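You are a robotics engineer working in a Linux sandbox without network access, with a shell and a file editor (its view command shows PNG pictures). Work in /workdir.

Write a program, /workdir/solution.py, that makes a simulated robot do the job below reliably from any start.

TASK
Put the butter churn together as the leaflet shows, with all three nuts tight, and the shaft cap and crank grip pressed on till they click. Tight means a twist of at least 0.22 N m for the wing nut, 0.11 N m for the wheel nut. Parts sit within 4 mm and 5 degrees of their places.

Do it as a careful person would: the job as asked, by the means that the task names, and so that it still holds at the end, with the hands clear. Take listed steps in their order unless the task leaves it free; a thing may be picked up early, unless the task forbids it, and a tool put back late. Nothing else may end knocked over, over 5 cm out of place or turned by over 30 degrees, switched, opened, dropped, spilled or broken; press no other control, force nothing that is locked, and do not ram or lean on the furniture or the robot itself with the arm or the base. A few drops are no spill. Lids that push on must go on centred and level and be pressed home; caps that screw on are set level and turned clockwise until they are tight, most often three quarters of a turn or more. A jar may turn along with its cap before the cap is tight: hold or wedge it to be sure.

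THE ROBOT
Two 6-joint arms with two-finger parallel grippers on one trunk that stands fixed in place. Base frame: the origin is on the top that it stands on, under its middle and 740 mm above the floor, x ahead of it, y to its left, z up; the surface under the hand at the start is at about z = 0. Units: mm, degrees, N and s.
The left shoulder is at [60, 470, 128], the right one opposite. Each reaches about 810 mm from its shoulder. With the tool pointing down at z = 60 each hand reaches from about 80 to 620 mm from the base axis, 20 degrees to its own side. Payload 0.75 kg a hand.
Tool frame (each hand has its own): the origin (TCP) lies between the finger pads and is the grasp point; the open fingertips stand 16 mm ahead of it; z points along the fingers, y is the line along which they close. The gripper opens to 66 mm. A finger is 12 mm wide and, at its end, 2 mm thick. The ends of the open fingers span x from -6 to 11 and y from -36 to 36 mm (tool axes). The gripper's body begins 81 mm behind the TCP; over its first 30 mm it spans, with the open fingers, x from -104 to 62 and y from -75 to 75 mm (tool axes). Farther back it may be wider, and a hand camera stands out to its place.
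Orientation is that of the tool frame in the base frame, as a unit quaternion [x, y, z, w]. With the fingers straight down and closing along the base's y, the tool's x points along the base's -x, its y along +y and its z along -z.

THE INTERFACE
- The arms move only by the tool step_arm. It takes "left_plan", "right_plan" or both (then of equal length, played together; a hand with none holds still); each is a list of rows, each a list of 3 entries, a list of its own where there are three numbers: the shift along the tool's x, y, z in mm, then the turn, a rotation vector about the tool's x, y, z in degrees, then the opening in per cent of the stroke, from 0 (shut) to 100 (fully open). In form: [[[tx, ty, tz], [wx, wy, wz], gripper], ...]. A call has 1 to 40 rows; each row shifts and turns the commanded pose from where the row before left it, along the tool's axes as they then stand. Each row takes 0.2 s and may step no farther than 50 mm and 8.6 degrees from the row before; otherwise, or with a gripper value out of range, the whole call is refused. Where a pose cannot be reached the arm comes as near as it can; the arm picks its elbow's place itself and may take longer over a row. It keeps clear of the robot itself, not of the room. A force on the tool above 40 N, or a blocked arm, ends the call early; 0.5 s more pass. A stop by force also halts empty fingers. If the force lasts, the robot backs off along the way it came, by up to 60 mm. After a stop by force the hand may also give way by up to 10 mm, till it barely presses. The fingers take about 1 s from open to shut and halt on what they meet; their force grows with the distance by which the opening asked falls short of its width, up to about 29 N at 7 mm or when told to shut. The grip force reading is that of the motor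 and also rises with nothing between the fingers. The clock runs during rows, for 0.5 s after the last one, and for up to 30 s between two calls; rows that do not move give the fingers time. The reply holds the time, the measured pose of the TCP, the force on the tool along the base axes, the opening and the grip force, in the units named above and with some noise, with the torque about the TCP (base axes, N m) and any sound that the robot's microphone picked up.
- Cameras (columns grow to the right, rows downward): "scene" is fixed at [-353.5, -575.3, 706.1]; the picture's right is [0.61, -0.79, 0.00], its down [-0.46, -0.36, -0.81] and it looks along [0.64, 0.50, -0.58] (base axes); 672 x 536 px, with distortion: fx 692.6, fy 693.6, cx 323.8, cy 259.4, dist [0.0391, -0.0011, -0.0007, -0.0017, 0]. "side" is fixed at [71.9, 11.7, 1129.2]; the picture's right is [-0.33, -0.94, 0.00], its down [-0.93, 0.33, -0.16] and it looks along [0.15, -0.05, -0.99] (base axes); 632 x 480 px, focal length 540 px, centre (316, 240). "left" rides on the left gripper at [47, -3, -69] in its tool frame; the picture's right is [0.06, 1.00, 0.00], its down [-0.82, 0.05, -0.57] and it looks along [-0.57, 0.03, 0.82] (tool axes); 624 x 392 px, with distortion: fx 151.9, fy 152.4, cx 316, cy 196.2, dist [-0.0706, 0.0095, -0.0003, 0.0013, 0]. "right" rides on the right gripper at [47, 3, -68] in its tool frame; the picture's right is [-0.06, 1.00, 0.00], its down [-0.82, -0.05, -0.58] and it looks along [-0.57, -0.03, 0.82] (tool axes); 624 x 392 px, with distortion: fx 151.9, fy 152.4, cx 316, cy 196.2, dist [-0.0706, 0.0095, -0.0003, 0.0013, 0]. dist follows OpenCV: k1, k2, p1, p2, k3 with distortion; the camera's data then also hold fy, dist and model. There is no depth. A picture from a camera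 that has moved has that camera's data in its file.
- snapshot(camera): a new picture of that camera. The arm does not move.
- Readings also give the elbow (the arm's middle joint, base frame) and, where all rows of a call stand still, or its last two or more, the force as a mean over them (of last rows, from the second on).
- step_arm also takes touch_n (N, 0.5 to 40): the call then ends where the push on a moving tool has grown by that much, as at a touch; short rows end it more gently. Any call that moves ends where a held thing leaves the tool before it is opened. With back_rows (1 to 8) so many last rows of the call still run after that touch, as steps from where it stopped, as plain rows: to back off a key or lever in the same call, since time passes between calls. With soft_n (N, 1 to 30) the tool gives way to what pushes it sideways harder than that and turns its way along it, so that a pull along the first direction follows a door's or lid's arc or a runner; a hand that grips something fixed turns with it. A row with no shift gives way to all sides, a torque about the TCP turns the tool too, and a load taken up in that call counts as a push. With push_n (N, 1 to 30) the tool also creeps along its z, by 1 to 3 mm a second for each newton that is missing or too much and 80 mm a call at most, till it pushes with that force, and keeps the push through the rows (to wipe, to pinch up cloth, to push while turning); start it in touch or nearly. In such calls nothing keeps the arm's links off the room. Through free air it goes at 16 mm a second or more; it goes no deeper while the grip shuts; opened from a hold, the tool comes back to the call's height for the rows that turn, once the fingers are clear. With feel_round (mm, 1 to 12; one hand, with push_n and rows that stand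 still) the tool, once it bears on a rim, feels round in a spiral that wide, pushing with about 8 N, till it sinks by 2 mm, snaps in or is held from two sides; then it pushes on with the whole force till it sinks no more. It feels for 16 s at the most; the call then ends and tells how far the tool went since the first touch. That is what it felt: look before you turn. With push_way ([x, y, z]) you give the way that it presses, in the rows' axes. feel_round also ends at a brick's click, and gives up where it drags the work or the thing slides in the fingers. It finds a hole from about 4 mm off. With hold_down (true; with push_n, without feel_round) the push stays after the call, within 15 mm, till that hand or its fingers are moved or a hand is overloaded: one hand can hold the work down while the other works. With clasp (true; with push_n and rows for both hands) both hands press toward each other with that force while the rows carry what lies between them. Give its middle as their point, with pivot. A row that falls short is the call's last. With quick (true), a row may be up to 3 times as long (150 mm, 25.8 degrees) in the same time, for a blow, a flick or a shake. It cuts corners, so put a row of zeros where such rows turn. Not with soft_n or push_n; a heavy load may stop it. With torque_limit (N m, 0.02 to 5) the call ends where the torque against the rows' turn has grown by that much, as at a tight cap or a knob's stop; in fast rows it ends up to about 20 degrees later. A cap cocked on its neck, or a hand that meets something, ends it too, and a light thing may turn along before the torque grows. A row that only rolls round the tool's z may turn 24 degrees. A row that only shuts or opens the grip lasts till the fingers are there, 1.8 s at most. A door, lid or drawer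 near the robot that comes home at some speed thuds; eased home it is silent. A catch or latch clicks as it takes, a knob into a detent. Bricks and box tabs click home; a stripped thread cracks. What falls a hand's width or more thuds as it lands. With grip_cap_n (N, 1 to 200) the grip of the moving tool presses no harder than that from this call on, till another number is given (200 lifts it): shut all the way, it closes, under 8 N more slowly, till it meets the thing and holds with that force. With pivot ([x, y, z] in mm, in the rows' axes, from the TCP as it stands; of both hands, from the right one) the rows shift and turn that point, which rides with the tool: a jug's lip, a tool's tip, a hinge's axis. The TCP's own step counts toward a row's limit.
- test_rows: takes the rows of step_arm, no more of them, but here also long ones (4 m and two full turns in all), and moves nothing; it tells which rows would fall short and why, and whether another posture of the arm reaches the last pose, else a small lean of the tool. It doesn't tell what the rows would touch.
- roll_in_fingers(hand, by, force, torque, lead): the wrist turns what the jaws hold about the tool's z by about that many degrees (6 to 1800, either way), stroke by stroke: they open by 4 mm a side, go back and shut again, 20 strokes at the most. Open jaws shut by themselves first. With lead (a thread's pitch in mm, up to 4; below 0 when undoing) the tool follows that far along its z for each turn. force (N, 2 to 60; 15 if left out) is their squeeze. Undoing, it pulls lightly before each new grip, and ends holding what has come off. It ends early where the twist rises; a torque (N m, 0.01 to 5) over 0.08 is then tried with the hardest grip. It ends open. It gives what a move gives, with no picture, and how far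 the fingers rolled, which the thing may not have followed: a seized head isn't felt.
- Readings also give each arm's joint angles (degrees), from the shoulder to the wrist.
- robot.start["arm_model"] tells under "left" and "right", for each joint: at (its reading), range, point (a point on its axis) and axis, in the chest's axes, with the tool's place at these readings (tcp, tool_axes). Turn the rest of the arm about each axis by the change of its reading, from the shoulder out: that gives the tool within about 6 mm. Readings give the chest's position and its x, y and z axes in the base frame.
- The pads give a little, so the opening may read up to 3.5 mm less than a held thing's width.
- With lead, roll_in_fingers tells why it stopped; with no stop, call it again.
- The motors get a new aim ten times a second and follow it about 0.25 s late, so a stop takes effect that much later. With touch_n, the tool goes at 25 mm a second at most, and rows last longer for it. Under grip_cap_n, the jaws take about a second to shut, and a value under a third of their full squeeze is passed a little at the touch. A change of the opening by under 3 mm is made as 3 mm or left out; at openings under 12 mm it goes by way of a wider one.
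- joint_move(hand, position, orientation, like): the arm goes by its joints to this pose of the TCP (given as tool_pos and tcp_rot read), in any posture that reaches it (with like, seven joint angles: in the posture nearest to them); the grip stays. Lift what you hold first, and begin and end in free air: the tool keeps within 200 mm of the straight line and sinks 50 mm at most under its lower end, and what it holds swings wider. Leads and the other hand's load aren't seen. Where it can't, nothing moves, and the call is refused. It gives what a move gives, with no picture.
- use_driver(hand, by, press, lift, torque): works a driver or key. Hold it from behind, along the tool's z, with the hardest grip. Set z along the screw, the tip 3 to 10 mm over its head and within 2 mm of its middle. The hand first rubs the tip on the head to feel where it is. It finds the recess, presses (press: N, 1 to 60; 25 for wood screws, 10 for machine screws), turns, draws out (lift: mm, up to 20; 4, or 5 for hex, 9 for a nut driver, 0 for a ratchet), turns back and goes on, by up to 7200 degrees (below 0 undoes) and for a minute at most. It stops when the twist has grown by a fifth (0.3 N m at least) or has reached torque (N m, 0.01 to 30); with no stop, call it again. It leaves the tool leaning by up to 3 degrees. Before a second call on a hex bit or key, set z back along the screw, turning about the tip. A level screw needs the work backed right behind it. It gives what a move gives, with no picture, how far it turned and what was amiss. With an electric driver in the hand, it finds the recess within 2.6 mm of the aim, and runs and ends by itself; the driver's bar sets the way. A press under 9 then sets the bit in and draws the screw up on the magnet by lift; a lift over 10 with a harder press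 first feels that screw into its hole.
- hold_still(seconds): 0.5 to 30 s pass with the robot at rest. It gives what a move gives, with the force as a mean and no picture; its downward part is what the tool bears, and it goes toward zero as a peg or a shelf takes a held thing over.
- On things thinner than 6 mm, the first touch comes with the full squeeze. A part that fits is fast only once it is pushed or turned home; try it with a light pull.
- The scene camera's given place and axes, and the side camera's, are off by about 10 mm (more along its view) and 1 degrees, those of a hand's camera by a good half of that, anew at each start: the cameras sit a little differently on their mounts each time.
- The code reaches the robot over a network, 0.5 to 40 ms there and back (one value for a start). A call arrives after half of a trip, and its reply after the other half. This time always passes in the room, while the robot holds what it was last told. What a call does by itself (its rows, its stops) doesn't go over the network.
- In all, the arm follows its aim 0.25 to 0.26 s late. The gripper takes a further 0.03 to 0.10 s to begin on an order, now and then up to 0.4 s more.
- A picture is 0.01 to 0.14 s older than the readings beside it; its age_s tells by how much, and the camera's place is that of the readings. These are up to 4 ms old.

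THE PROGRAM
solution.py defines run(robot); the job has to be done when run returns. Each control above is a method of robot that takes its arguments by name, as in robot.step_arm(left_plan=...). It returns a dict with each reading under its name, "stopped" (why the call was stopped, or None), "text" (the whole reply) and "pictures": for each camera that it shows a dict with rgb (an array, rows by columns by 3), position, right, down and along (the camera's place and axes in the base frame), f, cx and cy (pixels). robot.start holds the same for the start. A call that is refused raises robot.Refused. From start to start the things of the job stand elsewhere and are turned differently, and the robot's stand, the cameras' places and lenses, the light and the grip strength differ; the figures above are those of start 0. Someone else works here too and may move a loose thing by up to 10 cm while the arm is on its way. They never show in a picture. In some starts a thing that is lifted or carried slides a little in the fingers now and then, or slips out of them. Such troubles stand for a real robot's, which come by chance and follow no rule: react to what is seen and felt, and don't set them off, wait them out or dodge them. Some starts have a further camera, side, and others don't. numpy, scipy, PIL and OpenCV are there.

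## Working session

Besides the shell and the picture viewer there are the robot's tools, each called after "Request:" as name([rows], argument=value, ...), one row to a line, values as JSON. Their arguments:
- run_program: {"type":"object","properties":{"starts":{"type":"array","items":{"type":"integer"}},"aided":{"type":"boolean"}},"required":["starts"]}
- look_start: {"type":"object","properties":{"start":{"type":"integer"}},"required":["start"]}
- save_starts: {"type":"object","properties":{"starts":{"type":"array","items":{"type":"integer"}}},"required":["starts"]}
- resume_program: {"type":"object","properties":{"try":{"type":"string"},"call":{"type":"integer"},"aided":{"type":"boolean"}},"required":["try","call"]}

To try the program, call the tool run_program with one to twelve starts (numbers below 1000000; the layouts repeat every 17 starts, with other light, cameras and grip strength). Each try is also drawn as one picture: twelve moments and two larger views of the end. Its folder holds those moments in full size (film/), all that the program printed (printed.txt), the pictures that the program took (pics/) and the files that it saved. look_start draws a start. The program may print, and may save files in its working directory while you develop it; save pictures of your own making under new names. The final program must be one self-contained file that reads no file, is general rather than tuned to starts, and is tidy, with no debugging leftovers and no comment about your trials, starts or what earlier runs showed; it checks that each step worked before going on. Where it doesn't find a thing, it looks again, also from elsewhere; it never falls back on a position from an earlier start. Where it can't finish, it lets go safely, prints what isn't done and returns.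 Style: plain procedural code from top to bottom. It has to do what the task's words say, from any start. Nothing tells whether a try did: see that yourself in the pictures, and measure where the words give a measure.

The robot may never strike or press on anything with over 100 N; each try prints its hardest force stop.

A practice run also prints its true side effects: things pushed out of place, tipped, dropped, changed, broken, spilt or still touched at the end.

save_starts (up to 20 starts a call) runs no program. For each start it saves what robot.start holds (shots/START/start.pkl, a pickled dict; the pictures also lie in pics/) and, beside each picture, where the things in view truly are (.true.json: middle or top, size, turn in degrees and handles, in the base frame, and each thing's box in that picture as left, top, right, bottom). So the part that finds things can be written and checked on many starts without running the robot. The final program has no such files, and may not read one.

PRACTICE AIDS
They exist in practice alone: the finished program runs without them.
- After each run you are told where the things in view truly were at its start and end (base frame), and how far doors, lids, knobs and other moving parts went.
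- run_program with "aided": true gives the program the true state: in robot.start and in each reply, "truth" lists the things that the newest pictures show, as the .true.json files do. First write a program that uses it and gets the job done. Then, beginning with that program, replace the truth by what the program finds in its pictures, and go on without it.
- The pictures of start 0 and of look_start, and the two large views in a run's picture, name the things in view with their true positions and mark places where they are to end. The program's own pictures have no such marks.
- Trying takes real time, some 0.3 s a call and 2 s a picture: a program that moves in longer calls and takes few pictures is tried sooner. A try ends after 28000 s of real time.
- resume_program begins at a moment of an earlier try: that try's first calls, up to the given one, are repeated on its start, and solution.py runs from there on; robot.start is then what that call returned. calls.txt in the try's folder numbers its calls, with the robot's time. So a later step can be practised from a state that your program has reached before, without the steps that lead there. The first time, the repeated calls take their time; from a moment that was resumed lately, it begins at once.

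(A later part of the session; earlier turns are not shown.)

```bash
cd /workdir; cat src/h_seat.py src/m_steps.py src/z_main.py
```

```text
# ---------------------------------------------------------------- putting a part in its place

# Where each part belongs: the part that it sits on, its place in that one's axes (one for each of its kind), and how
# far above its place it first meets something.
PLACES = {
    "jar": ("base", [(0, 0, 10)], 5.5),
    "shaft": ("jar", [(0, 0, 7)], 24.5),
    "paddle": ("shaft", [(0, 0, 30), (0, 0, 60)], None),
    "seal": ("jar", [(0, 0, 101)], 11),
    "lid": ("base", [(0, 0, 125)], 23),
    "wing nut": ("lid", [(STUD, 0, 14), (-STUD, 0, 14)], 12),
    "cork": ("lid", [(0, CORK_HOLE, 2.5)], 11.5),
    "pinion": ("shaft", [(0, 0, 134)], None),
    "cap": ("shaft", [(0, 0, 151)], None),
    "spacer": ("lid", [(0, AXLE, 14)], 41),
    "wheel": ("lid", [(0, AXLE, 26)], 29),
    "wheel nut": ("lid", [(0, AXLE, 47)], 12),
    "grip": ("wheel", [(CRANK, 0, 13)], 14),
}
SHAFT_LENGTH = 157.5
NUTS = ("wing nut", "wheel nut")
# The steps in degrees by which parts that fit only in certain turns are twisted where they stall.
TWISTS = {"lid": 0.8, "paddle": 3, "pinion": 3.5, "wheel": 2.3}
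# The parts that may feel round for their mouth; the grip would only push the wheel round.
FELT_FOR = NUTS + ("cork", "pinion", "cap", "spacer")
# How far beside the place that was seen each further try is aimed, in the part's axes.
NUDGES = 1.2 * np.array([[0, 0, 0], [0, 0, 0], [1, 0, 0], [-1, 0, 0], [0, 1, 0], [0, -1, 0]])


def lid_yaw():
    """The lid's turn on the studs that has its axle on the far side."""
    axes = named("base").axes
    return bearing(axes[:, 0]) + 180 * (axes[0, 1] < 0)


def seat_of(part):
    """Where a part belongs as the churn stands now: its place, the mouth where it starts on, and the turns that fit."""
    host, places, entry = PLACES[part.name]
    host, shaft = named(host), named("shaft")
    p = host.p + host.axes @ places[part.slot]
    mouth = shaft.p + SHAFT_LENGTH * shaft.axes[:, 2] if entry is None or part.name == "lid" else p + entry * UP
    if part.name == "lid":
        yaws = [lid_yaw(), lid_yaw() + 180]
    elif part.name in ("paddle", "pinion"):
        yaws = bearing(shaft.axes[:, 0]) + np.arange(0, 360, 90)
    elif part.name == "wheel":
        pinion = named("pinion")
        line = bearing(p - pinion.p)
        tooth = wrap(bearing(pinion.axes[:, 0]) + 18 - line, 36)
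        yaws = line - tooth * 10 / 32 + 11.25 * np.array([8, -8, 6, -6, 4, -4, 2, -2, 0])
    else:
        yaws = range(0, 360, 15)
    return Record(p=p, mouth=mouth, turns=[rot_z(yaw) for yaw in yaws])


def best_turn(arm, part, grasp, seat, balls):
    """The cost and the axes of the handiest turn in which a grasp can bring the part to its seat, or None."""
    lowest = at_height(seat.p, release_level(part, seat))
    rise = max(seat.mouth[2] + 15 - lowest[2], grasp.rise + 10, {"jar": 150, "shaft": 125, "seal": 80}.get(part.name, 0))
    costs = [strain_of_pose(arm, *holding_pose(grasp, lowest, axes), rise, grasp.opening, balls, 0.5) for axes in seat.turns]
    extra = 100 if part.name == "lid" else 1.5 if part.name == "wheel" else 0
    return min(((cost + extra * n, n, seat.turns[n]) for n, cost in enumerate(costs) if cost is not None), default=None)


def release_level(part, seat):
    """The paddles slide the last of their way down the shaft by themselves."""
    return max(seat.p[2], 94) if part.name == "paddle" else seat.p[2]


def plan_fitting(arm, part, seat):
    """A grasp that suits both ends of the part's way: its cost, the arm and the grasp; or None."""
    pitches = (0,) if part.name in NUTS else PITCHES + (40,) * (part.name == "shaft")
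    balls, best = things(but=part), None
    for grasp in ranked_grasps(arm, part, pitches):
        if best and best[0] < grasp.cost + 2:
            break
        turn = best_turn(arm, part, grasp, seat, balls)
        if turn and (best is None or turn[0] + grasp.cost < best[0]):
            best = turn[0] + grasp.cost, arm, grasp
    return best


def plan_bringing(part, seat):
    """A plan for setting a part down nearer to being fitted: upright and handy if it can be, else at least elsewhere."""
    spots = free_spots(part, [np.array([np.r_[named("base").p, 110]])])
    handy = [spot for spot in spots if norm((spot - world.worker.shoulder)[:2]) < 560]
    away = [spot for spot in sorted(spots, key=lambda spot: norm(spot - world.worker.shoulder)) if norm(spot - part.p) > 50]
    return (plan_shifting(part, handy, lambda rest: upright(rest) and plan_fitting(world.worker, rest, seat))
            or plan_shifting(part, away, upright) or plan_shifting(part, away, can_be_taken)
            or plan_shifting(part, world.dice.permutation(away)) or plan_shifting(part, away, can_be_taken, snug=True))


def fetch(part, seat):
    """Takes the part with the hand that can best put it on; first brings it within reach, or stands it up, if need be."""
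    for _ in range(5):
        examine(part)
        if not (ground(middle(part)) or part.in_holder or can_be_taken(part)) and make_room(part):
            continue
        plans = [plan for arm in world.arms for plan in [upright(part) and plan_fitting(arm, part, seat)] if plan]
        if plans:
            _, arm, grasp = min(plans, key=lambda plan: plan[0])
            take(arm, part, grasp)
            return arm
        plan = plan_bringing(part, seat)
        if not plan:
            part.found = part.in_holder or is_started(part, seat)  # something else may have been taken for it
            part.looked_at.append(part.p)
            break
        shift_part(part, *plan)
    raise Trouble("the %s cannot be taken" % part.name)


def gauge(view, parts):
    """How far a view shows fitted parts from where they are taken to be."""
    tracks = [track for part in parts for track in edge_tracks([view], part.shape, part.p, part.axes,
                                                               neighbours(part), part.p, np.eye(3))]
    total, stiffness = np.zeros(3), np.array([0.5, 0.5, 8.0])
    for reach in (3, 2, 2) if tracks else ():
        shifted = [(slopes, pixels + motion[:, :, :3] @ total, normals, motion) for slopes, pixels, normals, motion in tracks]
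        misfit, weight, change = edge_misfits(shifted, reach)
        a, step = change[:, :3], np.zeros(3)
        for _ in range(3):
            w = weight / (1 + ((misfit - a @ step) / 0.6) ** 2) / 1.5 ** 2
            step = np.linalg.solve(a.T @ (a * w[:, None]) + np.diag(stiffness), a.T @ (w * misfit) - total * stiffness)
        total += step
    return at_height(total, 0)


def landmarks(part):
    """The fitted parts by which a part is lined up with its mouth."""
    names = {"jar": ["base"], "shaft": ["jar"], "paddle": ["shaft"], "seal": ["jar", "base"], "lid": ["base", "seal"],
             "wing nut": ["lid", "base"], "pinion": ["lid", "shaft"], "cap": ["lid", "pinion", "shaft"],
             "wheel nut": ["lid", "wheel"], "grip": ["lid", "wheel"]}.get(part.name, ["lid"])
    return [named(name) for name in names]


def lower_to(arm, z):
    """Lowers the held part till its foot is at height z; tells whether it got there."""
    carry_along(arm)
    there = sink(arm, arm.p[2] - arm.held.p[2] + z)
    carry_along(arm)
    return there


def ease_down(arm, z, enough):
    """Lowers the held part toward z, and twists it to and fro while it stalls above enough; tells whether it got past."""
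    part = arm.held
    lower_to(arm, z)
    for side in (1, 1, 1, -1, -1, -1, -1, -1, -1, 1, 1, 1) if part.name in TWISTS else ():
        if part.p[2] < enough:
            break
        shift(arm, np.zeros(3), side * TWISTS[part.name] * UP, part.p)
        lower_to(arm, z)
        note('  twist', side, part.p[2] - enough, arm.force)
    return part.p[2] < enough


def feel_for_mouth(arm):
    """Lets the held part feel round for the mouth that it stands on."""
    take_readings(world.robot.step_arm(**{arm.name + "_plan": [[[0, 0, 0], [0, 0, 0], 0]] * 3}, push_n=5, feel_round=3,
                                       push_way=(-arm.axes[2]).tolist()))
    arm.aim, arm.rows, arm.level = arm.q.copy(), np.inf, arm.p[2]
    note('felt', world.reply["stopped"])
    check_hold(arm)
    carry_along(arm)


def beside(arm, part, axes):
    """How far from its mouth a held part is looked at.

    The jar's bearing and the shaft's collar look alike from above, and the grip would hide its pin."""
    side = axes @ part.in_hand_axes[1]
    if part.name == "grip":
        return 18 * np.copysign(1, side @ named("wheel").axes[:, 0]) * side
    return 25 * (part.name == "shaft") * np.sign(side @ (arm.shoulder - named("base").p)) * side


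def slide_of(shaft):
    """How far the held shaft is taken to have slid down in the fingers."""
    return (shaft.pinch - shaft.in_hand) @ shaft.in_hand_axes[:, 2] - GRIPS["shaft"][1]


def sound(arm, shaft):
    """Touches the jar's floor with the held shaft: seen from its end, a slide and a tilt look much alike. Gives a new view."""
    floor, start = named("jar").p[2] + 4, arm.p
    lower_to(arm, floor - slide_of(shaft) - 5)
    error = shaft.p[2] - floor
    note('sounded', slide_of(shaft), error, arm.force)
    relax(arm)
    move_to(arm, start + error * UP, step=8)
    view = look(arm)
    keep_hold(arm, view, fit_in_hand(view, shaft, (2, 1, 0.5, 1.5, 15, 15), error))
    shaft.sounded = slide_of(shaft)
    return view


def start_on(arm, part, seat, axes, mouth, guides, back=16, tried=0):
    """Lines the held part up over a mouth by sight of some fitted parts, and lowers it till it has entered.

    Gives up at once, and tells so, if the part has slid in the fingers."""
    depth = {"shaft": 12, "lid": 9, "seal": 6}.get(part.name, 3)
    entered = max(mouth[2] - depth, seat.p[2] + 1.5 + 1.5 * (part.name == "cap"))
    holes = np.array([(0, 0, 0)] + (PLACES["wing nut"][1] if part.name == "lid" and back < 16 else []))
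    for attempt, nudge in enumerate(np.roll(NUDGES, -tried, 0)):
        settle(arm, *holding_pose(part, mouth + (5 + back / 4) * UP + beside(arm, part, axes), axes), 1.5, back=back, tries=2)
        view = look(arm)
        measure_hold(arm, view)
        if part.name == "shaft" and abs(slide_of(part) - part.sounded) > 4 and abs(part.grasp.pitch) < 20:
            view = sound(arm, part)
        if has_slid(part):
            move_to(arm, arm.p + 15 * UP)
            return False
        if part.name == "jar" and refit(Record(**vars(named("base")), stands_for=named("base")), [view], 1) < 0.2:
            raise Trouble("the base is not where it was")
        if part.name == "grip":
            follow_wheel([view])
            mouth, expected = seat_of(part).mouth, mouth
            if norm(mouth - expected) > 4:
                move_to(arm, arm.p + 15 * UP)
                continue
        hover = mouth + 5 * UP + gauge(view, guides) + axes @ nudge
        settle(arm, *holding_pose(part, hover, axes), 0.5, part.in_hand + holes @ part.in_hand_axes.T, back)
        note('gauge', hover - mouth, 'miss', arm.p - holding_pose(part, hover, axes)[0], seen(part.name))
        if not ease_down(arm, max(mouth[2] - depth - 3, seat.p[2] - 3), entered) and attempt % 2 and part.name in FELT_FOR:
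            feel_for_mouth(arm)
        note('entered', part.p - mouth, arm.force)
        if part.p[2] < entered and norm((part.p - mouth)[:2]) < 6:
            return True
        relax(arm)
        move_to(arm, arm.p + (0.75 * back + max(mouth[2] - part.p[2], 0)) * UP)
    raise Trouble("the %s does not go on" % part.name)


def put_on(arm, part, seat, tried=0):
    """Brings the held part down into its place, as far as it will go; the hand keeps hold of it."""
    for slides in range(4):
        turn = best_turn(arm, part, part.grasp, seat, things(but=part))
        if turn is None:
            raise Trouble("the %s cannot be brought to its place" % part.name)
        axes = turn[2]
        if part.name in NUTS:
            axes = rot_z(joints_for(arm, *holding_pose(part, seat.p, axes))[5] + 150) @ axes
        travel(arm, *holding_pose(part, seat.mouth + 20 * UP + beside(arm, part, axes), axes))
        if start_on(arm, part, seat, axes, seat.mouth, landmarks(part), tried=tried):
            break
        if part.shape.radius < 25 and part.name != "shaft" or slides == 3:
            raise Trouble("the %s has slid in the fingers" % part.name)
    if part.name == "lid":
        studs = seat.p + PLACES["lid"][2] * UP
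        ease_down(arm, studs[2] + 7, studs[2] + 9)
        if not start_on(arm, part, seat, axes, studs, [named("base")], 8):
            raise Trouble("the lid has slid in the fingers")
    if part.name not in NUTS:
        level = release_level(part, seat)
        ease_down(arm, level - 3, level + 2.5)
        if part.name == "cap" and world.clicks == part.clicks:
            bear_down(arm, part.p, 16)
        else:
            ease_off(arm, 4)
    note('down', part.p - seat.p, arm.force)


# ---------------------------------------------------------------- the steps of the leaflet

ORDER = ("jar", "shaft", "paddle", "paddle", "seal", "lid", "wing nut", "wing nut", "cork", "pinion", "cap", "spacer",
         "wheel", "wheel nut", "grip")
URGES = {"cap": 2, "grip": 4, "wheel": 3, "wing nut": 9, "wheel nut": 9}
PUSHES = {"cork": 22, "cap": 30, "grip": 30}


def follow_shaft(views):
    """Brings the shaft's lean and turn up to date. The lid holds it upright; a paddle shows its turn best."""
    shaft, lid, paddle = named("shaft"), named("lid"), named("paddle")
    if lid.fitted:
        shaft.p, yaw = at_height(lid.p, shaft.p[2]), bearing(shaft.axes[:, 0])
        _, axes, support = fit(views, world.shapes["shaft's top"], shaft.p, rot_z(yaw), [0.6, 0.6, 0, 0, 0, 40])
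        turn = wrap(bearing(axes[:, 0]) - yaw, 90) * (support > 0.25)
        shaft.axes = rot_z(yaw + (turn if abs(turn) > 14 else 0.4 * turn))
    else:
        shaft.p, shaft.axes, support = fit(views, shaft.shape, shaft.p, shaft.axes,
                                           [0.7, 0.7, 0, 0.7, 0.7, 2 if paddle.fitted else 30], neighbours(shaft))
    note('shaft', shaft.p - named("base").p, shaft.axes[:, 2], bearing(shaft.axes[:, 0]), '%.2f' % support, seen('shaft'))


def move_churn(host, p, axes):
    """Takes all that is on the churn along to a new pose of its base or lid."""
    turn, pivot = axes @ host.axes.T, host.p
    for part in world.parts:
        if part.fitted or part.p[2] > 15 and norm((part.p - pivot)[:2]) < 100:
            part.p, part.axes = p + turn @ (part.p - pivot), turn @ part.axes


def find_churn(host):
    """Looks for the churn from high above, in many places and turns round those that it had."""
    if not named("jar").fitted:
        return place_base()
    views = look_round(world.worker, at_height(host.p, 130), 220, (72, 60), (-50, 50))
    starts = [host.p + polar(22 * ring, a) for ring in range(4) for a in np.linspace(0, 360, 6 * ring + 1)[:max(6 * ring, 1)]]
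    p, axes, support = max((fit(views, host.shape, start, rot_z(turn) @ host.axes, [8, 8, 0, 0, 0, 8])
                            for start in starts for turn in range(-44, 45, 22)), key=lambda fitted: fitted[2])
    note('find churn', p - host.p, rot_vector(axes @ host.axes.T)[2], support)
    if support > 0.25:
        move_churn(host, p, axes)


def look_at_churn(part):
    """Looks at the churn round a part's place and brings the poses of all fitted parts up to date; gives the views."""
    base, shaft, lid, pinion, wheel, grip = (named(name) for name in ("base", "shaft", "lid", "pinion", "wheel", "grip"))
    arm = world.worker
    make_way(arm)
    if part.name == "jar":
        views = look_round(arm, base.p + 60 * UP, 200, (52, 65), (-45, 45))
    else:
        target = at_height((base.p + seat_of(part).p) / 2, 160 if lid.fitted else 130)
        views = look_round(arm, target, 105 if lid.fitted else 120, (32, 45), (-70, 0, 70))
    host = lid if lid.fitted else base
    support, p, axes = 0, host.p, host.axes
    for spread in (3, 10):
        if support < 0.4:
            fitted = fit(views, host.shape, host.p, host.axes, [spread, spread, 0, 0, 0, 2 * spread], neighbours(host))
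            p, axes, support = fitted if fitted[2] > support else (p, axes, support)
    note('churn', host.name, len(views), p - host.p, rot_vector(axes @ host.axes.T)[2], '%.2f' % support)
    if support < (0.22 if norm(p - host.p) < 2 else 0.3):
        find_churn(host)
        raise Trouble("the churn is not where it was")
    move_churn(host, p, axes)
    if shaft.fitted and norm((pinion.p - base.p)[:2]) > 30:
        follow_shaft(views)
    if pinion.fitted and not wheel.fitted:
        _, pinion.axes, support = fit(views, pinion.shape, pinion.p, pinion.axes, [0.7, 0.7, 0, 0, 0, 14], neighbours(pinion))
        note('pinion', bearing(pinion.axes[:, 0]), '%.2f' % support, seen('pinion'))
    if wheel.fitted and not (grip.found and grip.p[2] > 155):
        follow_wheel(views + look_round(arm, wheel.p + 20 * UP, 100, (68, 78), (0,)))
    return views


def is_seated(part):
    """Looks at a part that was let go on the churn; tells whether it sits in its place, and keeps its pose if not."""
    let_go_at = part.p[2]
    views = look_at_churn(part)
    seat = seat_of(part)
    shape = world.shapes["wheel nut from afar"] if part.name == "wheel nut" else part.shape
    yaw, above = bearing(part.axes[:, 0]), max(let_go_at - seat.p[2], 6)
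    turn = {"lid": 2, "wheel": 6, "paddle": 14, "pinion": 14, "shaft": 30, "wing nut": 45}.get(part.name, 0)
    others = neighbours(Record(p=seat.p, stands_for=part))
    aside = 3.5 if part.name == "grip" else 1.5
    home = fit(views, shape, seat.p, rot_z(yaw), [aside, aside, 0.7, 1, 1, turn], others)
    high = fit(views, shape, seat.p + (above / 2 + 2) * UP, rot_z(yaw),
               [aside + 0.5, aside + 0.5, above / 3, 4, 4, turn], others)
    part.p, part.axes, support = high if high[2] > home[2] + 0.04 else home
    if part.name == "grip" and is_seen(part, support):  # pressing turns the wheel
        named("wheel").axes = rot_z(bearing(part.p - named("wheel").p))
        seat = seat_of(part)
    off, tilt = part.p - seat.p, np.arccos(min(part.axes[2, 2], 1)) / DEG
    note('seated?', part.name, 'home', home[0] - seat.p, '%.2f' % home[2], 'high', high[0] - seat.p, '%.2f' % high[2], 'tilt %.1f' % tilt, seen(part.name))
    part.found = is_seen(part, support - 0.14 * (part.name == "jar"))  # the base's ring looks like the jar's foot
    if not part.found:
        part.p, part.dropped = at_height(seat.p, let_go_at), True
        return False
    seated = norm(off[:2]) < 3.5 and off[2] < 2.2 and tilt < 4
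    if seated:
        part.p = at_height(part.p, seat.p[2])
    if seated and part.name != "shaft":
        part.axes = rot_z(bearing(part.axes[:, 0]))
    if seated and part.name == "paddle":
        shaft = named("shaft")
        shaft.axes = rot_z(wrap(bearing(part.axes[:, 0]) - bearing(shaft.axes[:, 0]), 90)) @ shaft.axes
    return seated


def tighten(nut, arm=None):
    arm, world.churn_seen = arm or reach_for_nut(nut), False
    tight = screw(arm, nut, 360 * (nut.p[2] - nut.floor + 3) / THREADS[nut.name][0])
    leave_nut(arm, nut)
    lid, p = named("lid"), nut.p
    move_churn(lid, lid.p + at_height(p - seat_of(nut).p, 0), lid.axes)
    nut.p = p
    if not tight:
        raise Trouble("the %s does not become tight" % nut.name)


def tighten_first_nut():
    if not world.churn_seen:
        look_at_churn(named("wing nut"))
    tighten(named("wing nut"))


def screw_on(arm, nut, seat):
    """Screws a nut down that is on its thread. The first wing nut stops short, so that it does not lever the lid up."""
    nut.p, nut.axes, nut.floor = at_height(nut.p, min(nut.p[2], seat.p[2] + 7)), rot_z(bearing(nut.axes[:, 0])), seat.p[2]
    arm = arm or reach_for_nut(nut)
    arm.held = None
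    if nut.name == "wing nut" and nut.slot == 0:
        screw(arm, nut, 360 * max(nut.p[2] - nut.floor - 0.4, 0.5) / THREADS[nut.name][0])
        leave_nut(arm, nut)
    else:
        tighten(nut, arm)


def is_started(part, seat):
    """Whether a part is on its stud, axle or shaft, or in its hole, already."""
    return part.found and upright(part) and norm((part.p - seat.p)[:2]) < 4 and seat.p[2] - 3 < part.p[2] < seat.mouth[2] + 1


def fit_part(part):
    """One try at a step of the leaflet. A part that is half way on is urged on a few times, and then taken off again."""
    arm = next((arm for arm in world.arms if arm.held is part), None)
    if not part.found and norm((part.p - named("base").p)[:2]) < 130 and part.p[2] > 15:
        is_seated(part)
    elif not (world.churn_seen or arm):
        look_at_churn(part)
    seat, world.churn_seen = seat_of(part), False
    if arm or not is_started(part, seat):
        arm, part.urged, part.clicks = arm or fetch(part, seat), 0, world.clicks
        if part.name in NUTS:
            catch_thread(arm, part, seat)
        else:
            put_on(arm, part, seat)
            let_go(arm)
    elif part.urged < URGES.get(part.name, 1) or part.name in ("cap", "grip") and world.clicks > part.clicks:
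        part.urged += 1
    else:
        fetch(part, seat)
        raise Trouble("the %s has to be put on anew" % part.name)
    if part.name in NUTS:
        screw_on(arm, part, seat)
    elif part.name in PUSHES and world.clicks == part.clicks:
        part.p, part.axes = at_height(part.p, max(part.p[2], seat.p[2])), np.eye(3)
        press(part, PUSHES[part.name])
    elif part.name == "wheel" and not arm:
        rock_wheel(part)
    if not is_seated(part):
        raise Trouble("the %s does not sit in its place" % part.name)
    if part.name in ("cap", "grip") and world.clicks == part.clicks:
        raise Trouble("the %s has not clicked" % part.name)
    part.fitted = world.churn_seen = True


def empty_hands():
    """Sets down what a hand still holds, but for the shaft, which cannot stand; lifts fingers that have shut on nothing."""
    for arm in world.arms:
        if arm.held and arm.held.name != "shaft":
            put_back(arm)
        elif arm.grip == 0 and not arm.held:
            follow(arm, raised(arm, arm.q, arm.p[2] + 40), 10)
            arm.grip = 20


def keep_trying(action, *arguments):
    """Does a step, and starts it again from where things are when something goes amiss."""
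    lost = 0
    for world.setbacks in range(12):
        try:
            empty_hands()
            return action(*arguments)
        except (Trouble, world.robot.Refused) as trouble:
            note('TROUBLE', trouble)
            lost += isinstance(trouble, Missing)
            if world.setbacks == 11 or lost == 2:
                raise
            print("Trying again:", trouble)


def make_parts():
    world.shapes, world.worker, world.churn_seen, world.leaflet_balls = make_shapes(), None, False, np.zeros((0, 4))
    world.parts = [Record(name=name, slot=slot, shape=world.shapes[name], p=np.zeros(3), axes=np.eye(3), found=False,
                          fitted=False, dropped=False, looked_at=[], missed=0, urged=0, clicks=0, in_holder=name == "shaft")
                   for name in list(COLOURS) + ["shaft"] for slot in range(max(ORDER.count(name), 1))]


def prepare():
    place_base()
    clear_round_churn()
    named("base").fitted = True


def steps():
    """The job as a list of what is to be done: its name, the function and its arguments."""
    todo = [("finding the parts", survey), ("placing the base", prepare)]
    for n, name in enumerate(ORDER):
        part = named(name, ORDER[:n].count(name))
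        todo.append(("the " + name, fit_part, part))
        if name == "wing nut" and part.slot == 1:
            todo.append(("tightening the first wing nut", tighten_first_nut))
    return todo


def clear_hands():
    """Sets down whatever is still held, the shaft in its holder, and takes both hands away."""
    for arm in world.arms:
        try:
            if arm.held is named("shaft"):
                set_down(arm, named("holder").p + 20 * UP, rot_z(bearing(arm.held.axes[:, 0])))
            empty_hands()
            park(arm)
        except (Trouble, world.robot.Refused) as trouble:
            print("The %s hand is not parked: %s" % (arm.name, trouble))


def run(robot):
    set_up(robot)
    make_parts()
    todo = steps()
    try:
        while todo:
            keep_trying(*todo[0][1:])
            del todo[0]
        print("The churn is put together.")
    except Exception as trouble:
        print("Giving up:", trouble)
        print("Not done:", ", ".join(name for name, *_ in todo))
    clear_hands()
```

```bash
cd /workdir; cat src/i_screw.py; cat dev/log.py dev/m30.py dev/inject.py dev/off.py dev/t80.py; ./build.sh; python3 dev/undef.py solution.py; wc solution.py
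```

```text
# ---------------------------------------------------------------- screwing and pressing

# For each nut: the thread's pitch, and the twist in N m, beyond the wrist's own friction, at which it is left.
THREADS = {"wing nut": (1.25, 0.45), "wheel nut": (1.0, 0.2)}


def wind(arm, nut, angle, pitch, pace, **options):
    """Takes the hand clockwise round the nut's axis, pace degrees a row, sinking by pitch a turn; gives the angle made."""
    count, roll = int(abs(angle) / pace) + 1, arm.q[5]
    joints = np.array([joints_for(arm, *holding_pose(nut.grasp, sunk(nut, pitch * a / 360), rot_z(-a) @ nut.axes))
                       for a in np.linspace(0, angle, count + 1)])
    joints[:, 5] = np.unwrap(joints[:, 5], period=360)
    stopped = drive(arm, arm.aim + joints[1:] - joints[0], still=1, **options)
    return arm.q[5] - roll, stopped


def sunk(nut, by):
    return at_height(nut.p, max(nut.p[2] - by, nut.floor))


def turn_nut(arm, nut, angle, pace, **options):
    pitch = THREADS[nut.name][0]
    made, stopped = wind(arm, nut, angle, pitch, pace, **options)
    nut.p, nut.axes = sunk(nut, pitch * made / 360), rot_z(-made) @ nut.axes
    return made, stopped


def holds_nut(arm, nut):
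    return nut.grasp.width - 6 < arm.opening < nut.grasp.width + 3


def close_on_nut(arm, nut):
    """Lines the open fingers up with a nut on its thread, by sight, and shuts them on it."""
    for _ in range(3):
        view = look(arm)
        for spread in (2, 7):
            p, axes, support = fit([view], nut.shape, nut.p, nut.axes, [spread, spread, 0.2, 0, 0, nut.shape.period / 2])
            if is_seen(nut, support - 0.08):
                break
        note('  off', (nut.p - arm.p) @ arm.axes - nut.grasp.in_hand, p - nut.p, rot_vector(axes @ nut.axes.T)[2])
        if is_seen(nut, support):
            past_stop = arm.q[5] - rot_vector(axes @ nut.axes.T)[2] < -160
            nut.p, nut.axes = at_height(p, max(p[2], nut.floor)), rot_z(-nut.shape.period * past_stop) @ axes
        edge_up(arm, *holding_pose(nut.grasp, nut.p, nut.axes))
        set_fingers(arm, 0)
        note('afresh', arm.opening, '%.1f' % arm.q[5], (nut.p - arm.p) @ arm.axes, '%.2f' % support, nut.p, seen(nut.name))
        if holds_nut(arm, nut):
            return
        set_fingers(arm, 2 * nut.shape.radius + 7)
    leave_nut(arm, nut)
    nut.found = nut.fitted
    raise Trouble("the %s is not on its thread" % nut.name)


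def grip_afresh(arm, nut):
    relax(arm)
    set_fingers(arm, 2 * nut.shape.radius + 7)
    arm.rows = np.inf
    reset_aim(arm)
    back = (arm.q[5] + 150) // nut.shape.period * nut.shape.period
    wind(arm, nut, -back, 0, 7)
    nut.axes = rot_z(back) @ nut.axes
    close_on_nut(arm, nut)


def twist(arm):
    return world.reply[arm.name + "_moment"][2]


def screw(arm, nut, most):
    """Turns a nut on by so many degrees at most, in small steps once it drags; tells whether it has become tight."""
    tight = THREADS[nut.name][1]
    total, idle, dragging = 0, [0.14], 0
    while total < most - 10:
        if arm.q[5] > (160 if dragging else 110) or not holds_nut(arm, nut):
            grip_afresh(arm, nut)
        if dragging:
            total += max(turn_nut(arm, nut, 4, 4)[0], 1)
            dragging = 15 if twist(arm) > np.median(idle) + 0.1 else dragging - 1
            note('  ', twist(arm), arm.opening)
            if twist(arm) > np.median(idle) + tight and holds_nut(arm, nut):
                return True
            continue
        pace = 7 if nut.p[2] > nut.floor + 2 else 4.8
        made, stopped = turn_nut(arm, nut, min(150 - arm.q[5], most - total), pace, torque_limit=0.5 * tight)
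        total += max(made, 10)
        note('stroke %.0f' % total, bool(stopped), twist(arm))
        if stopped or twist(arm) > np.median(idle) + 0.1:
            dragging = 15
        else:
            idle.append(twist(arm))
    return False


def catch_thread(arm, nut, seat):
    """Sets the held nut on its thread and gives it a first turn, till a light pull shows that it has caught."""
    for tried in range(len(NUDGES)):
        put_on(arm, nut, seat, tried)
        nut.p, nut.axes, nut.floor = at_height(nut.p, seat.p[2] + 7), rot_z(bearing(nut.axes[:, 0])), seat.p[2]
        turn_nut(arm, nut, 150 - arm.q[5], 7, torque_limit=0.5 * THREADS[nut.name][1])
        relax(arm)
        z = arm.p[2]
        shift(arm, 9 * UP, still=1)
        note('pull test', arm.p[2] - z, arm.force)
        if arm.p[2] < z + 4:
            return shift(arm, -9 * UP, still=1)
        move_to(arm, arm.p + 15 * UP)
    raise Trouble("the %s does not catch its thread" % nut.name)


def reach_for_nut(nut):
    """Shuts the fingers of a hand on a nut that is on its thread; gives the arm."""
    choices = [(arm is not world.worker, joints_for(arm, grasp.p, grasp.axes)[5], arm, grasp)
               for arm in world.arms for grasp in ranked_grasps(arm, nut, [0])]
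    if not choices:
        raise Trouble("the %s cannot be reached" % nut.name)
    _, _, arm, nut.grasp = min(choices, key=lambda choice: choice[:2])
    make_way(arm)
    set_fingers(arm, 2 * nut.shape.radius + 7)
    travel(arm, nut.grasp.p + 30 * UP, nut.grasp.axes)
    move_to(arm, nut.grasp.p, nut.grasp.axes, 8)
    close_on_nut(arm, nut)
    return arm


def leave_nut(arm, nut):
    relax(arm)
    set_fingers(arm, 2 * nut.shape.radius + 7)
    move_to(arm, arm.p + 40 * UP)


def poise(at, opening, yaws):
    """The handiest arm and pose with the fingertips at a point of the churn; where the hand leans, with their lower edge."""
    balls = things()
    poses = [(arm, at - axes @ [PAD + 4.7 * (pitch > 0), 0, 16], axes, pitch)
             for arm in world.arms for pitch in (0, 10, 20) for yaw in yaws for axes in [facing(yaw, pitch)]]
    costs = [strain_of_pose(arm, p + 14 * UP, axes, 14, opening, balls, -5) for arm, p, axes, _ in poses]
    costs = [(cost + 2 * pitch + 20 * (arm is not world.worker) + 0.1 * norm(rot_vector(axes @ arm.axes.T)), n)
             for n, (cost, (arm, _, axes, pitch)) in enumerate(zip(costs, poses)) if cost is not None]
    if not costs:
        raise Trouble("the top of the churn cannot be reached")
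    arm, p, axes, _ = poses[min(costs)[1]]
    make_way(arm)
    set_fingers(arm, opening)
    travel(arm, p + 22 * UP, axes)
    return arm, p, axes


def press(part, force):
    """Presses down on a part's top with the shut fingertips."""
    top = part.p + part.axes[:, 2] * (part.shape.height - 10) + polar(1.5 * (part.urged > 1), 137 * world.setbacks)
    arm, p, axes = poise(top, 0, range(0, 360, 15))
    settle(arm, p + 7 * UP, axes, 0.8, back=10, tries=4)
    shift(arm, -8 * UP)
    bear_down(arm, top, force)
    relax(arm)
    move_to(arm, p + 25 * UP, axes, 8)


def rock_wheel(wheel):
    """Nudges the crank pin to and fro, so that the wheel's teeth drop in between the pinion's."""
    pin = wheel.p + wheel.axes @ [CRANK, 0, 19]
    out = bearing(pin - wheel.p)
    arm, p, axes = poise(pin, 14, (out, out + 180))
    settle(arm, p + 14 * UP, axes, 1.0, back=10, tries=3)
    shift(arm, p - arm.p)
    for side in (1, -1, 0):
        move_to(arm, p + polar(13 * side, out + 90), axes, 1.5)
    move_to(arm, p + 25 * UP, axes, 8)
import pickle,time as _time,zlib,base64,traceback
LIMIT=4000; LOG=[]; CALLS=[0]; SNAPS=[0]; T0=_time.time()
np.set_printoptions(precision=2,suppress=True,linewidth=200)
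class Spy:
    def __init__(s,r): s.r=r; s.start=r.start; s.Refused=r.Refused
    def __getattr__(s,n):
        f=getattr(s.r,n)
        def g(**k):
            CALLS[0]+=1; SNAPS[0]+=n=='snapshot'; return f(**k)
        return g
def keep(tag,**k):
    k['tag']=tag; k['call']=CALLS[0]; k['reply']={a:b for a,b in world.reply.items() if a!='pictures'}; LOG.append(k)
def packview(v):
    d={a:(b.name if a=='arm' else b) for a,b in vars(v).items() if a in('arm','q','matrix','dist','opening')}
    d['snap']=getattr(v,'snap',None); d['errors']=v.arm.errors.copy(); return d
def keepview(tag,v,**k): keep(tag,view=packview(v),errors=v.arm.errors.copy(),**k)
def dump(): pickle.dump(dict(log=LOG,snaps=SNAPS[0],arms=[{k:v for k,v in vars(a).items() if k!='held'} for a in world.arms]),open('log.pkl','wb'))
def checkpoint(tag):
    shapes=[(p,p.shape) for p in world.parts]
    for p in world.parts: p.shape=None
    d={k:v for k,v in vars(world).items() if k not in('robot','shapes','views')}; d['reply']={a:b for a,b in world.reply.items() if a!='pictures'}
    pickle.dump((CALLS[0],d),open('cp_%s.pkl'%tag,'wb'))
    for p,s in shapes: p.shape=s
    note('[cp %s call %d clock %.0f real %.0f]'%(tag,CALLS[0],world.reply['clock'],_time.time()-T0))
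def restore(robot):
    CALLS[0],d=pickle.loads(zlib.decompress(base64.b64decode(STATE))); vars(world).update(d); world.robot=Spy(robot)
    world.shapes=make_shapes(); world.views=[]
    for p in world.parts: p.shape=world.shapes[p.name]
NAMES={'churn base':'base','churn jar':'jar','churn shaft':'shaft','churn paddle':'paddle','seal ring':'seal','churn lid':'lid','small pinion':'pinion','spacer bush':'spacer','crank wheel':'wheel','cork stopper':'cork','wing nut':'wing nut','shaft cap':'cap','wheel nut':'wheel nut','crank grip':'grip'}
def truth(name=None):
    out=[]
    for c in ('side',):
        try: out+=[t for t in world.robot.snapshot(camera=c).get('truth') or [] if t not in out]
        except Exception: pass
    return [(NAMES.get(t['name']),t['centre'],t['yaw'],t['tilt'],t['foot_top_z']) for t in out if name is None or NAMES.get(t['name'])==name]
def truth_parts():
    world.shapes=make_shapes(); world.parts=[]
    for t in world.robot.start['truth']:
        if t['name'] not in NAMES: continue
        n=NAMES[t['name']]; c=np.array(t['centre'],float); A=rot_z(t['yaw']); p=at_height(c,4 if n=='shaft' else 0)
        if n=='wing nut': A=A@rot_x(90); p=c-A@[0,0,10]
        if n=='grip': A=A@rot_z(180)@rot_y(86); p=c-A@[0,0,24]
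        if n=='lid': p=p-A@[0,3.5,0]
        world.parts.append(Record(name=n,found=True,p=p,axes=A,shape=world.shapes[n]))
        if n=='shaft': world.parts.append(Record(name='holder',found=True,p=at_height(p,0),axes=np.eye(3),shape=world.shapes['holder']))
    x0=[p for p in world.parts if p.name=='shaft'][0].p[0]+110
    world.leaflet_balls=np.vstack([rod((x0+0.5*z+10,-220,z),(x0+0.5*z+10,280,z),20) for z in range(0,301,25)])
def P(name,k=0): return [p for p in world.parts if p.name==name][k]
def dev_calibrate():
    L,R=world.arms; rng=np.random.default_rng(0); V=[]
    park=lambda a:travel(a,at_height(a.shoulder+polar(250,0),260),facing(0))
    for a in world.arms: reset_aim(a)
    park(R)
    for a in world.arms:
        s=1 if a is L else -1
        for k in range(16):
            for _ in range(200):
                az=-s*rng.uniform(-5,75); p=at_height(a.shoulder+polar(rng.uniform(260,520),az),rng.uniform(130,260))
                ax=rot_z(az)@rot_x(rng.uniform(-20,20)*(k%3==0))@rot_z(-az)@facing(az*.5+rng.uniform(-90,90),rng.uniform(-15,15)*(k%2))
                if within_reach(a,p,ax) and clearance(a,joints_for(a,p,ax),obstacles(a))>35: break
            travel(a,p,ax); v=look(a); find_table(v); V.append(v); keepview('cal',v,aim=a.aim)
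        park(a)
    print(calibrate(V,((16,1),(10,2),(4,4))),L.errors,R.errors)

_look=look
TRUTH={}
def look(arm):
    r=world.robot.snapshot(camera=arm.name); v=make_view(arm,r["pictures"][arm.name]); v.snap=SNAPS[0]
    new={}
    for t in r.get('truth') or []: new.setdefault(NAMES.get(t['name']),[]).append(t)
    for k,ts in new.items(): TRUTH[k]=(SNAPS[0],ts)
    return v
def seen(name):
    if name not in TRUTH: return '<no truth>'
    n,ts=TRUTH[name]; out=[]; b=TRUTH.get('base',(0,[None]))[1][0]
    for t in ts:
        c=np.array(t['centre'],float); rel=b and name!='base' and t['foot_top_z'][0]>8
        if rel: c=(c-b['centre'])@rot_z(b['yaw'])
        out.append('%s(%.0f,%.0f) z%s y%s t%s'%('rel' if rel else 'at',c[0],c[1],t['foot_top_z'][0],t['yaw'],t['tilt']))
    return '<%s%s>'%('; '.join(out),'' if n==SNAPS[0] else ' old%d'%(SNAPS[0]-n))
_find_parts=find_parts
def find_parts(views,wanted):
    for v in views: keepview('find',v)
    return _find_parts(views,wanted)
_fit=fit
def fit(views,shape,p,axes,spread,others=(),pivot=None,basis=np.eye(3),search=True):
    r=_fit(views,shape,p,axes,spread,others,pivot,basis,search)
    LOG.append(dict(tag='fit',call=CALLS[0],name=[k for k,s in world.shapes.items() if s is shape][0],views=[packview(v) for v in views],p0=p,axes0=axes,spread=spread,pivot=pivot,basis=basis,others=[(o.name,o.p,o.axes) for o in others],out=r))
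    if VERBOSE: print('   fit#%d %s n%d'%(sum(e['tag']=='fit' for e in LOG)-1,LOG[-1]['name'],len(views)),r[0],'d',r[0]-p,rot_vector(r[1]@axes.T),'s %.2f'%r[2])
    return r
VERBOSE=False
NOTES=open('notes.txt','w')
def note(*a): print('%d|%d'%(CALLS[0],SNAPS[0]),*[round(float(x),2) if isinstance(x,(float,np.floating)) else x for x in a],file=NOTES,flush=True)
def M(arm): return np.array(world.reply[arm.name+'_moment'])
def heard(): return [l for l in world.reply['text'].split('\n') if any(w in l.lower() for w in('sound','hear','click','crack','microph'))]
_restore=restore
def restore(robot):
    _restore(robot)
    vars(world).setdefault('dice',np.random.default_rng(0)); vars(world).setdefault('setbacks',0)
    for a in world.arms: vars(a).setdefault('rows',np.inf)
    if not hasattr(world.arms[0],'level'):
        for a in world.arms: a.settled=(np.zeros(6),np.zeros(6))
    for p in world.parts:
        for k,v in dict(urged=0,clicks=0,dropped=False,wedged=0,missed=0).items(): vars(p).setdefault(k,v)
_take_readings=take_readings
def take_readings(reply):
    _take_readings(reply)
    for l in reply['text'].split('\n'):
        if l.startswith('heard'): note('HEARD',l)

_examine=examine
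def examine(part):
    if _time.time()-T0>LIMIT: raise KeyError('TIME LIMIT')
    return _examine(part)
_look_at_churn=look_at_churn
def look_at_churn(part):
    if _time.time()-T0>LIMIT+200: raise KeyError('TIME LIMIT')
    return _look_at_churn(part)
_restore2=restore
def restore(robot):
    _restore2(robot)
    for p in world.parts:
        if hasattr(p,'grasp'): vars(p.grasp).setdefault('snug',False)
STOP=99
def run(robot):
    first=0
    if STATE: restore(robot); first=world.step
    else: set_up(Spy(robot)); make_parts()
    try:
        for k,(name,*job) in list(enumerate(steps()))[first:STOP]:
            world.step=k
            if k>first: checkpoint('s%d'%k)
            note('=====',k,name,'clock %.0f cpu %.0f'%(world.reply['clock'],_time.process_time()))
            keep_trying(*job)
            if k==0: note([(p.name,p.p,p.found) for p in world.parts])
        world.step=k+1; checkpoint('s%d'%(k+1))
        for arm in world.arms: park(arm)
        print('DONE clock %.0f cpu %.0f real %.0f'%(world.reply['clock'],_time.process_time(),_time.time()-T0))
    except Exception as e:
        note(traceback.format_exc()); print('FAILED',k,name,repr(e)[:200])
    finally: dump()
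# dev only: opens the fingers in mid-carry, to practise the recovery
_go=go; DROPS={}; DROP=[None]
def go(arm,path):
    part=arm.held
    if DROP[0] is None: DROP[0]=np.random.default_rng(int(abs(np.array(world.robot.start['pictures']['left']['rgb'],float).sum()))%2**31+SEED)
    key=part and (part.name,part.slot)
    if part and len(path)>4 and key not in DROPS and DROP[0].random()<INJECT.get(part.name,INJECT['*']):
        DROPS[key]=1; k=int(DROP[0].integers(3,len(path)+1))
        rows=rows_through(arm,[q-sag(q) for q in path[:k]],45)
        for r in rows[-2:]: r[2]=percent(part.width+12)
        for first in range(0,len(rows),40): take_readings(world.robot.step_arm(**{arm.name+'_plan':rows[first:first+40]}))
        arm.aim=path[k-1]-sag(path[k-1]); note('INJECT',part.name,k,len(path),arm.p,'from base',arm.p-named('base').p)
        print('dropped on purpose:',part.name)
        set_fingers(arm,0)
    return _go(arm,path)
"offline loader: exec the src files into this namespace"
import glob,pickle,sys,time,json
sys.path.insert(0,'/workdir/dev')
from mont import mont
for _f in sorted(glob.glob('/workdir/src/[a-y]_*.py')): exec(compile(open(_f).read(),_f,'exec'))
np.set_printoptions(precision=2,suppress=True,linewidth=200)
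def start(s): return pickle.load(open(f'/workdir/shots/{s}/start.pkl','rb'))
def boot(s): set_up(Record(start=start(s)))
def armof(h): return world.arms[HANDS.index(h)]
def load(path):
    d=pickle.load(open(f'/workdir/runs/{path}/log.pkl','rb')); set_up(Record(start=d['start']))
    for e in d['log']:
        if 'view' in e:
            v=Record(**e['view']); v.arm=armof(v.arm); v.arm.errors=e['errors']; place_camera(v); e['v']=v
    return d
def virt(v,c,half=30,n=300,up=UP):
    "virtual pinhole view looking at c; +-half mm at c"
    d=np.array(c,float)-v.eye; d/=norm(d)
    if abs(d@up)>0.97: up=-v.frame[:,1]*-1
    r=np.cross(d,up); r/=norm(r); dn=np.cross(d,r)
    g=np.linspace(-half,half,n); P=c+g[None,:,None]*r+g[:,None,None]*dn
    uv=project(v,P).astype('f4'); im=cv2.remap(v.rgb,uv,None,cv2.INTER_CUBIC)
    def to(X):
        X=np.array(X,float)-v.eye; t=norm(np.array(c)-v.eye)/(X@d)
        return np.stack([(X@r*t+half)/(2*half)*(n-1),(X@dn*t+half)/(2*half)*(n-1)],-1)
    return im,to
def gam(im,g=0.75): return (255*(im/255.)**g).astype('u1')
def overlay(v,items,c,half,n=300,g=0.75):
    im,to=virt(v,c,half,n); im=gam(im,g).copy()
    for shape,p,axes in items:
        P,W=seen_edges(v,shape,p,axes)
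        for u in to(P@axes.T+p):
            if 0<=u[0]<n-1 and 0<=u[1]<n-1: im[int(u[1]+.5),int(u[0]+.5)]=(0,255,255); im[int(u[1]+.5)-1,int(u[0]+.5)]=(0,0,255)
    return im
NAMES={'churn base':'base','churn jar':'jar','churn shaft':'shaft','churn paddle':'paddle','seal ring':'seal','churn lid':'lid','small pinion':'pinion','spacer bush':'spacer','crank wheel':'wheel','cork stopper':'cork','wing nut':'wing nut','shaft cap':'cap','wheel nut':'wheel nut','crank grip':'grip'}

import cv2 as _cv
def loadrun(prefix):
    f=sorted(glob.glob(f'/workdir/runs/{prefix}*/log.pkl'))[0]; d=pickle.load(open(f,'rb')); d['dir']=f[:-8]
    world.arms=[Record(**a) for a in d['arms']]; world.shapes=make_shapes()
    d['pics']=sorted(glob.glob(d['dir']+'/pics/*.png'),key=lambda n:int(n.split('/')[-1].split('_')[0]))[-d['snaps']:]
    d['fits']=[e for e in d['log'] if e['tag']=='fit']
    return d
def unpack(d,v):
    v=Record(**v); v.arm=armof(v.arm); place_camera(v,v.errors); f=d['pics'][v.snap-1]; assert v.arm.name in f,f
    v.rgb=_cv.imread(f)[...,::-1].copy(); return v
def showfit(d,k,half=None,n=330,maxv=4,at=None):
    e=d['fits'][k]; s=world.shapes[e['name']]; p,A,sc=e['out']; c=p+A@np.array(at if at is not None else [0,0,(s.height-10)/2],float)
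    if at is None and len(s.edges): c=p+A@((s.edges[:,:3].max(0)+s.edges[:,:3].min(0))/2)
    out=[]
    for v in e['views'][:maxv]:
        im=overlay(unpack(d,v),[(s,p,A)],c,half or 1.3*max(s.radius,np.ptp(s.edges[:,2])/2),n); _cv.putText(im,'%d %s %.2f'%(k,e['name'],sc),(3,12),0,.45,(255,255,0)); out.append(im)
    return out
def runviews(prefix,tags=None):
    d=loadrun(prefix); out=[]
    for e in d['log']:
        if 'view' in e and (tags is None or e['tag'] in tags):
            v=unpack(d,e['view']); v.tag=e['tag']; out.append(v)
    return d,out

QUIET=[False]
def note(*a):
    if not QUIET[0]: print('  ',*a)
def seen(n): return ''
def cp(prefix,tag):
    "load a checkpoint into world"
    f=glob.glob(f'/workdir/runs/{prefix}*/cp_{tag}.pkl')[0]; n,d=pickle.load(open(f,'rb')); vars(world).update(d); world.shapes=make_shapes()
    for p in world.parts: p.shape=world.shapes[p.name]
    vars(world).setdefault('dice',np.random.default_rng(0)); vars(world).setdefault('setbacks',0)
    for p in world.parts: vars(p).setdefault('dropped',False)
_cp=cp
def cp(*a):
    r=_cp(*a)
    for p in world.parts: vars(p).setdefault('missed',0)
    return r
exec(open('/workdir/dev/off.py').read())
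import re,os
QUIET[0]=True
KINDS=sys.argv[1].split(',')
for run in sys.argv[2:]:
    run=os.path.basename(run)
    try:
        d=loadrun(run); F=[e for e in d['log'] if e['tag']=='find']; V=[]
        for e in F:
            if e['call']==F[0]['call']:
                v=unpack(d,e['view']); find_table(v); V.append(v)
        cp(run,'s1')
    except Exception as ex: print(run,'skip',repr(ex)[:50]); continue
    for v in V: v.arm=armof(v.arm.name)
    N=open('/workdir/runs/%s/notes.txt'%run).read(); out=run
    W=[p for p in world.parts if p.name in KINDS]; old=[p.p for p in W]
    for p in W: p.p=np.zeros(3); p.looked_at=[]; p.dropped=False
    G=[]; note=lambda *a:G.append(a)
    find_parts(V,W)
    for p,o in zip(W,old):
        m=re.search(r'examine %s .*<at\((-?\d+),(-?\d+)\)'%p.name,N); t=np.array([float(m[1]),float(m[2])]) if m else o[:2]
        g=[a for a in G if a[0]=='guess' and a[1]==p.name]; rank=[n for n,a in enumerate(g) if norm(a[2][:2]-t)<22]
        out+=' | %s %s old %3.0f new %3.0f rank %s %s'%(p.name[:5],p.found,norm(o[:2]-t),norm(p.p[:2]-t),rank[:1],g[rank[0]][3] if rank else '')
    print(out,flush=True)
never used: [] lines 2885 longest 129 over 130: 0
  2885  18682 138393 solution.py
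```

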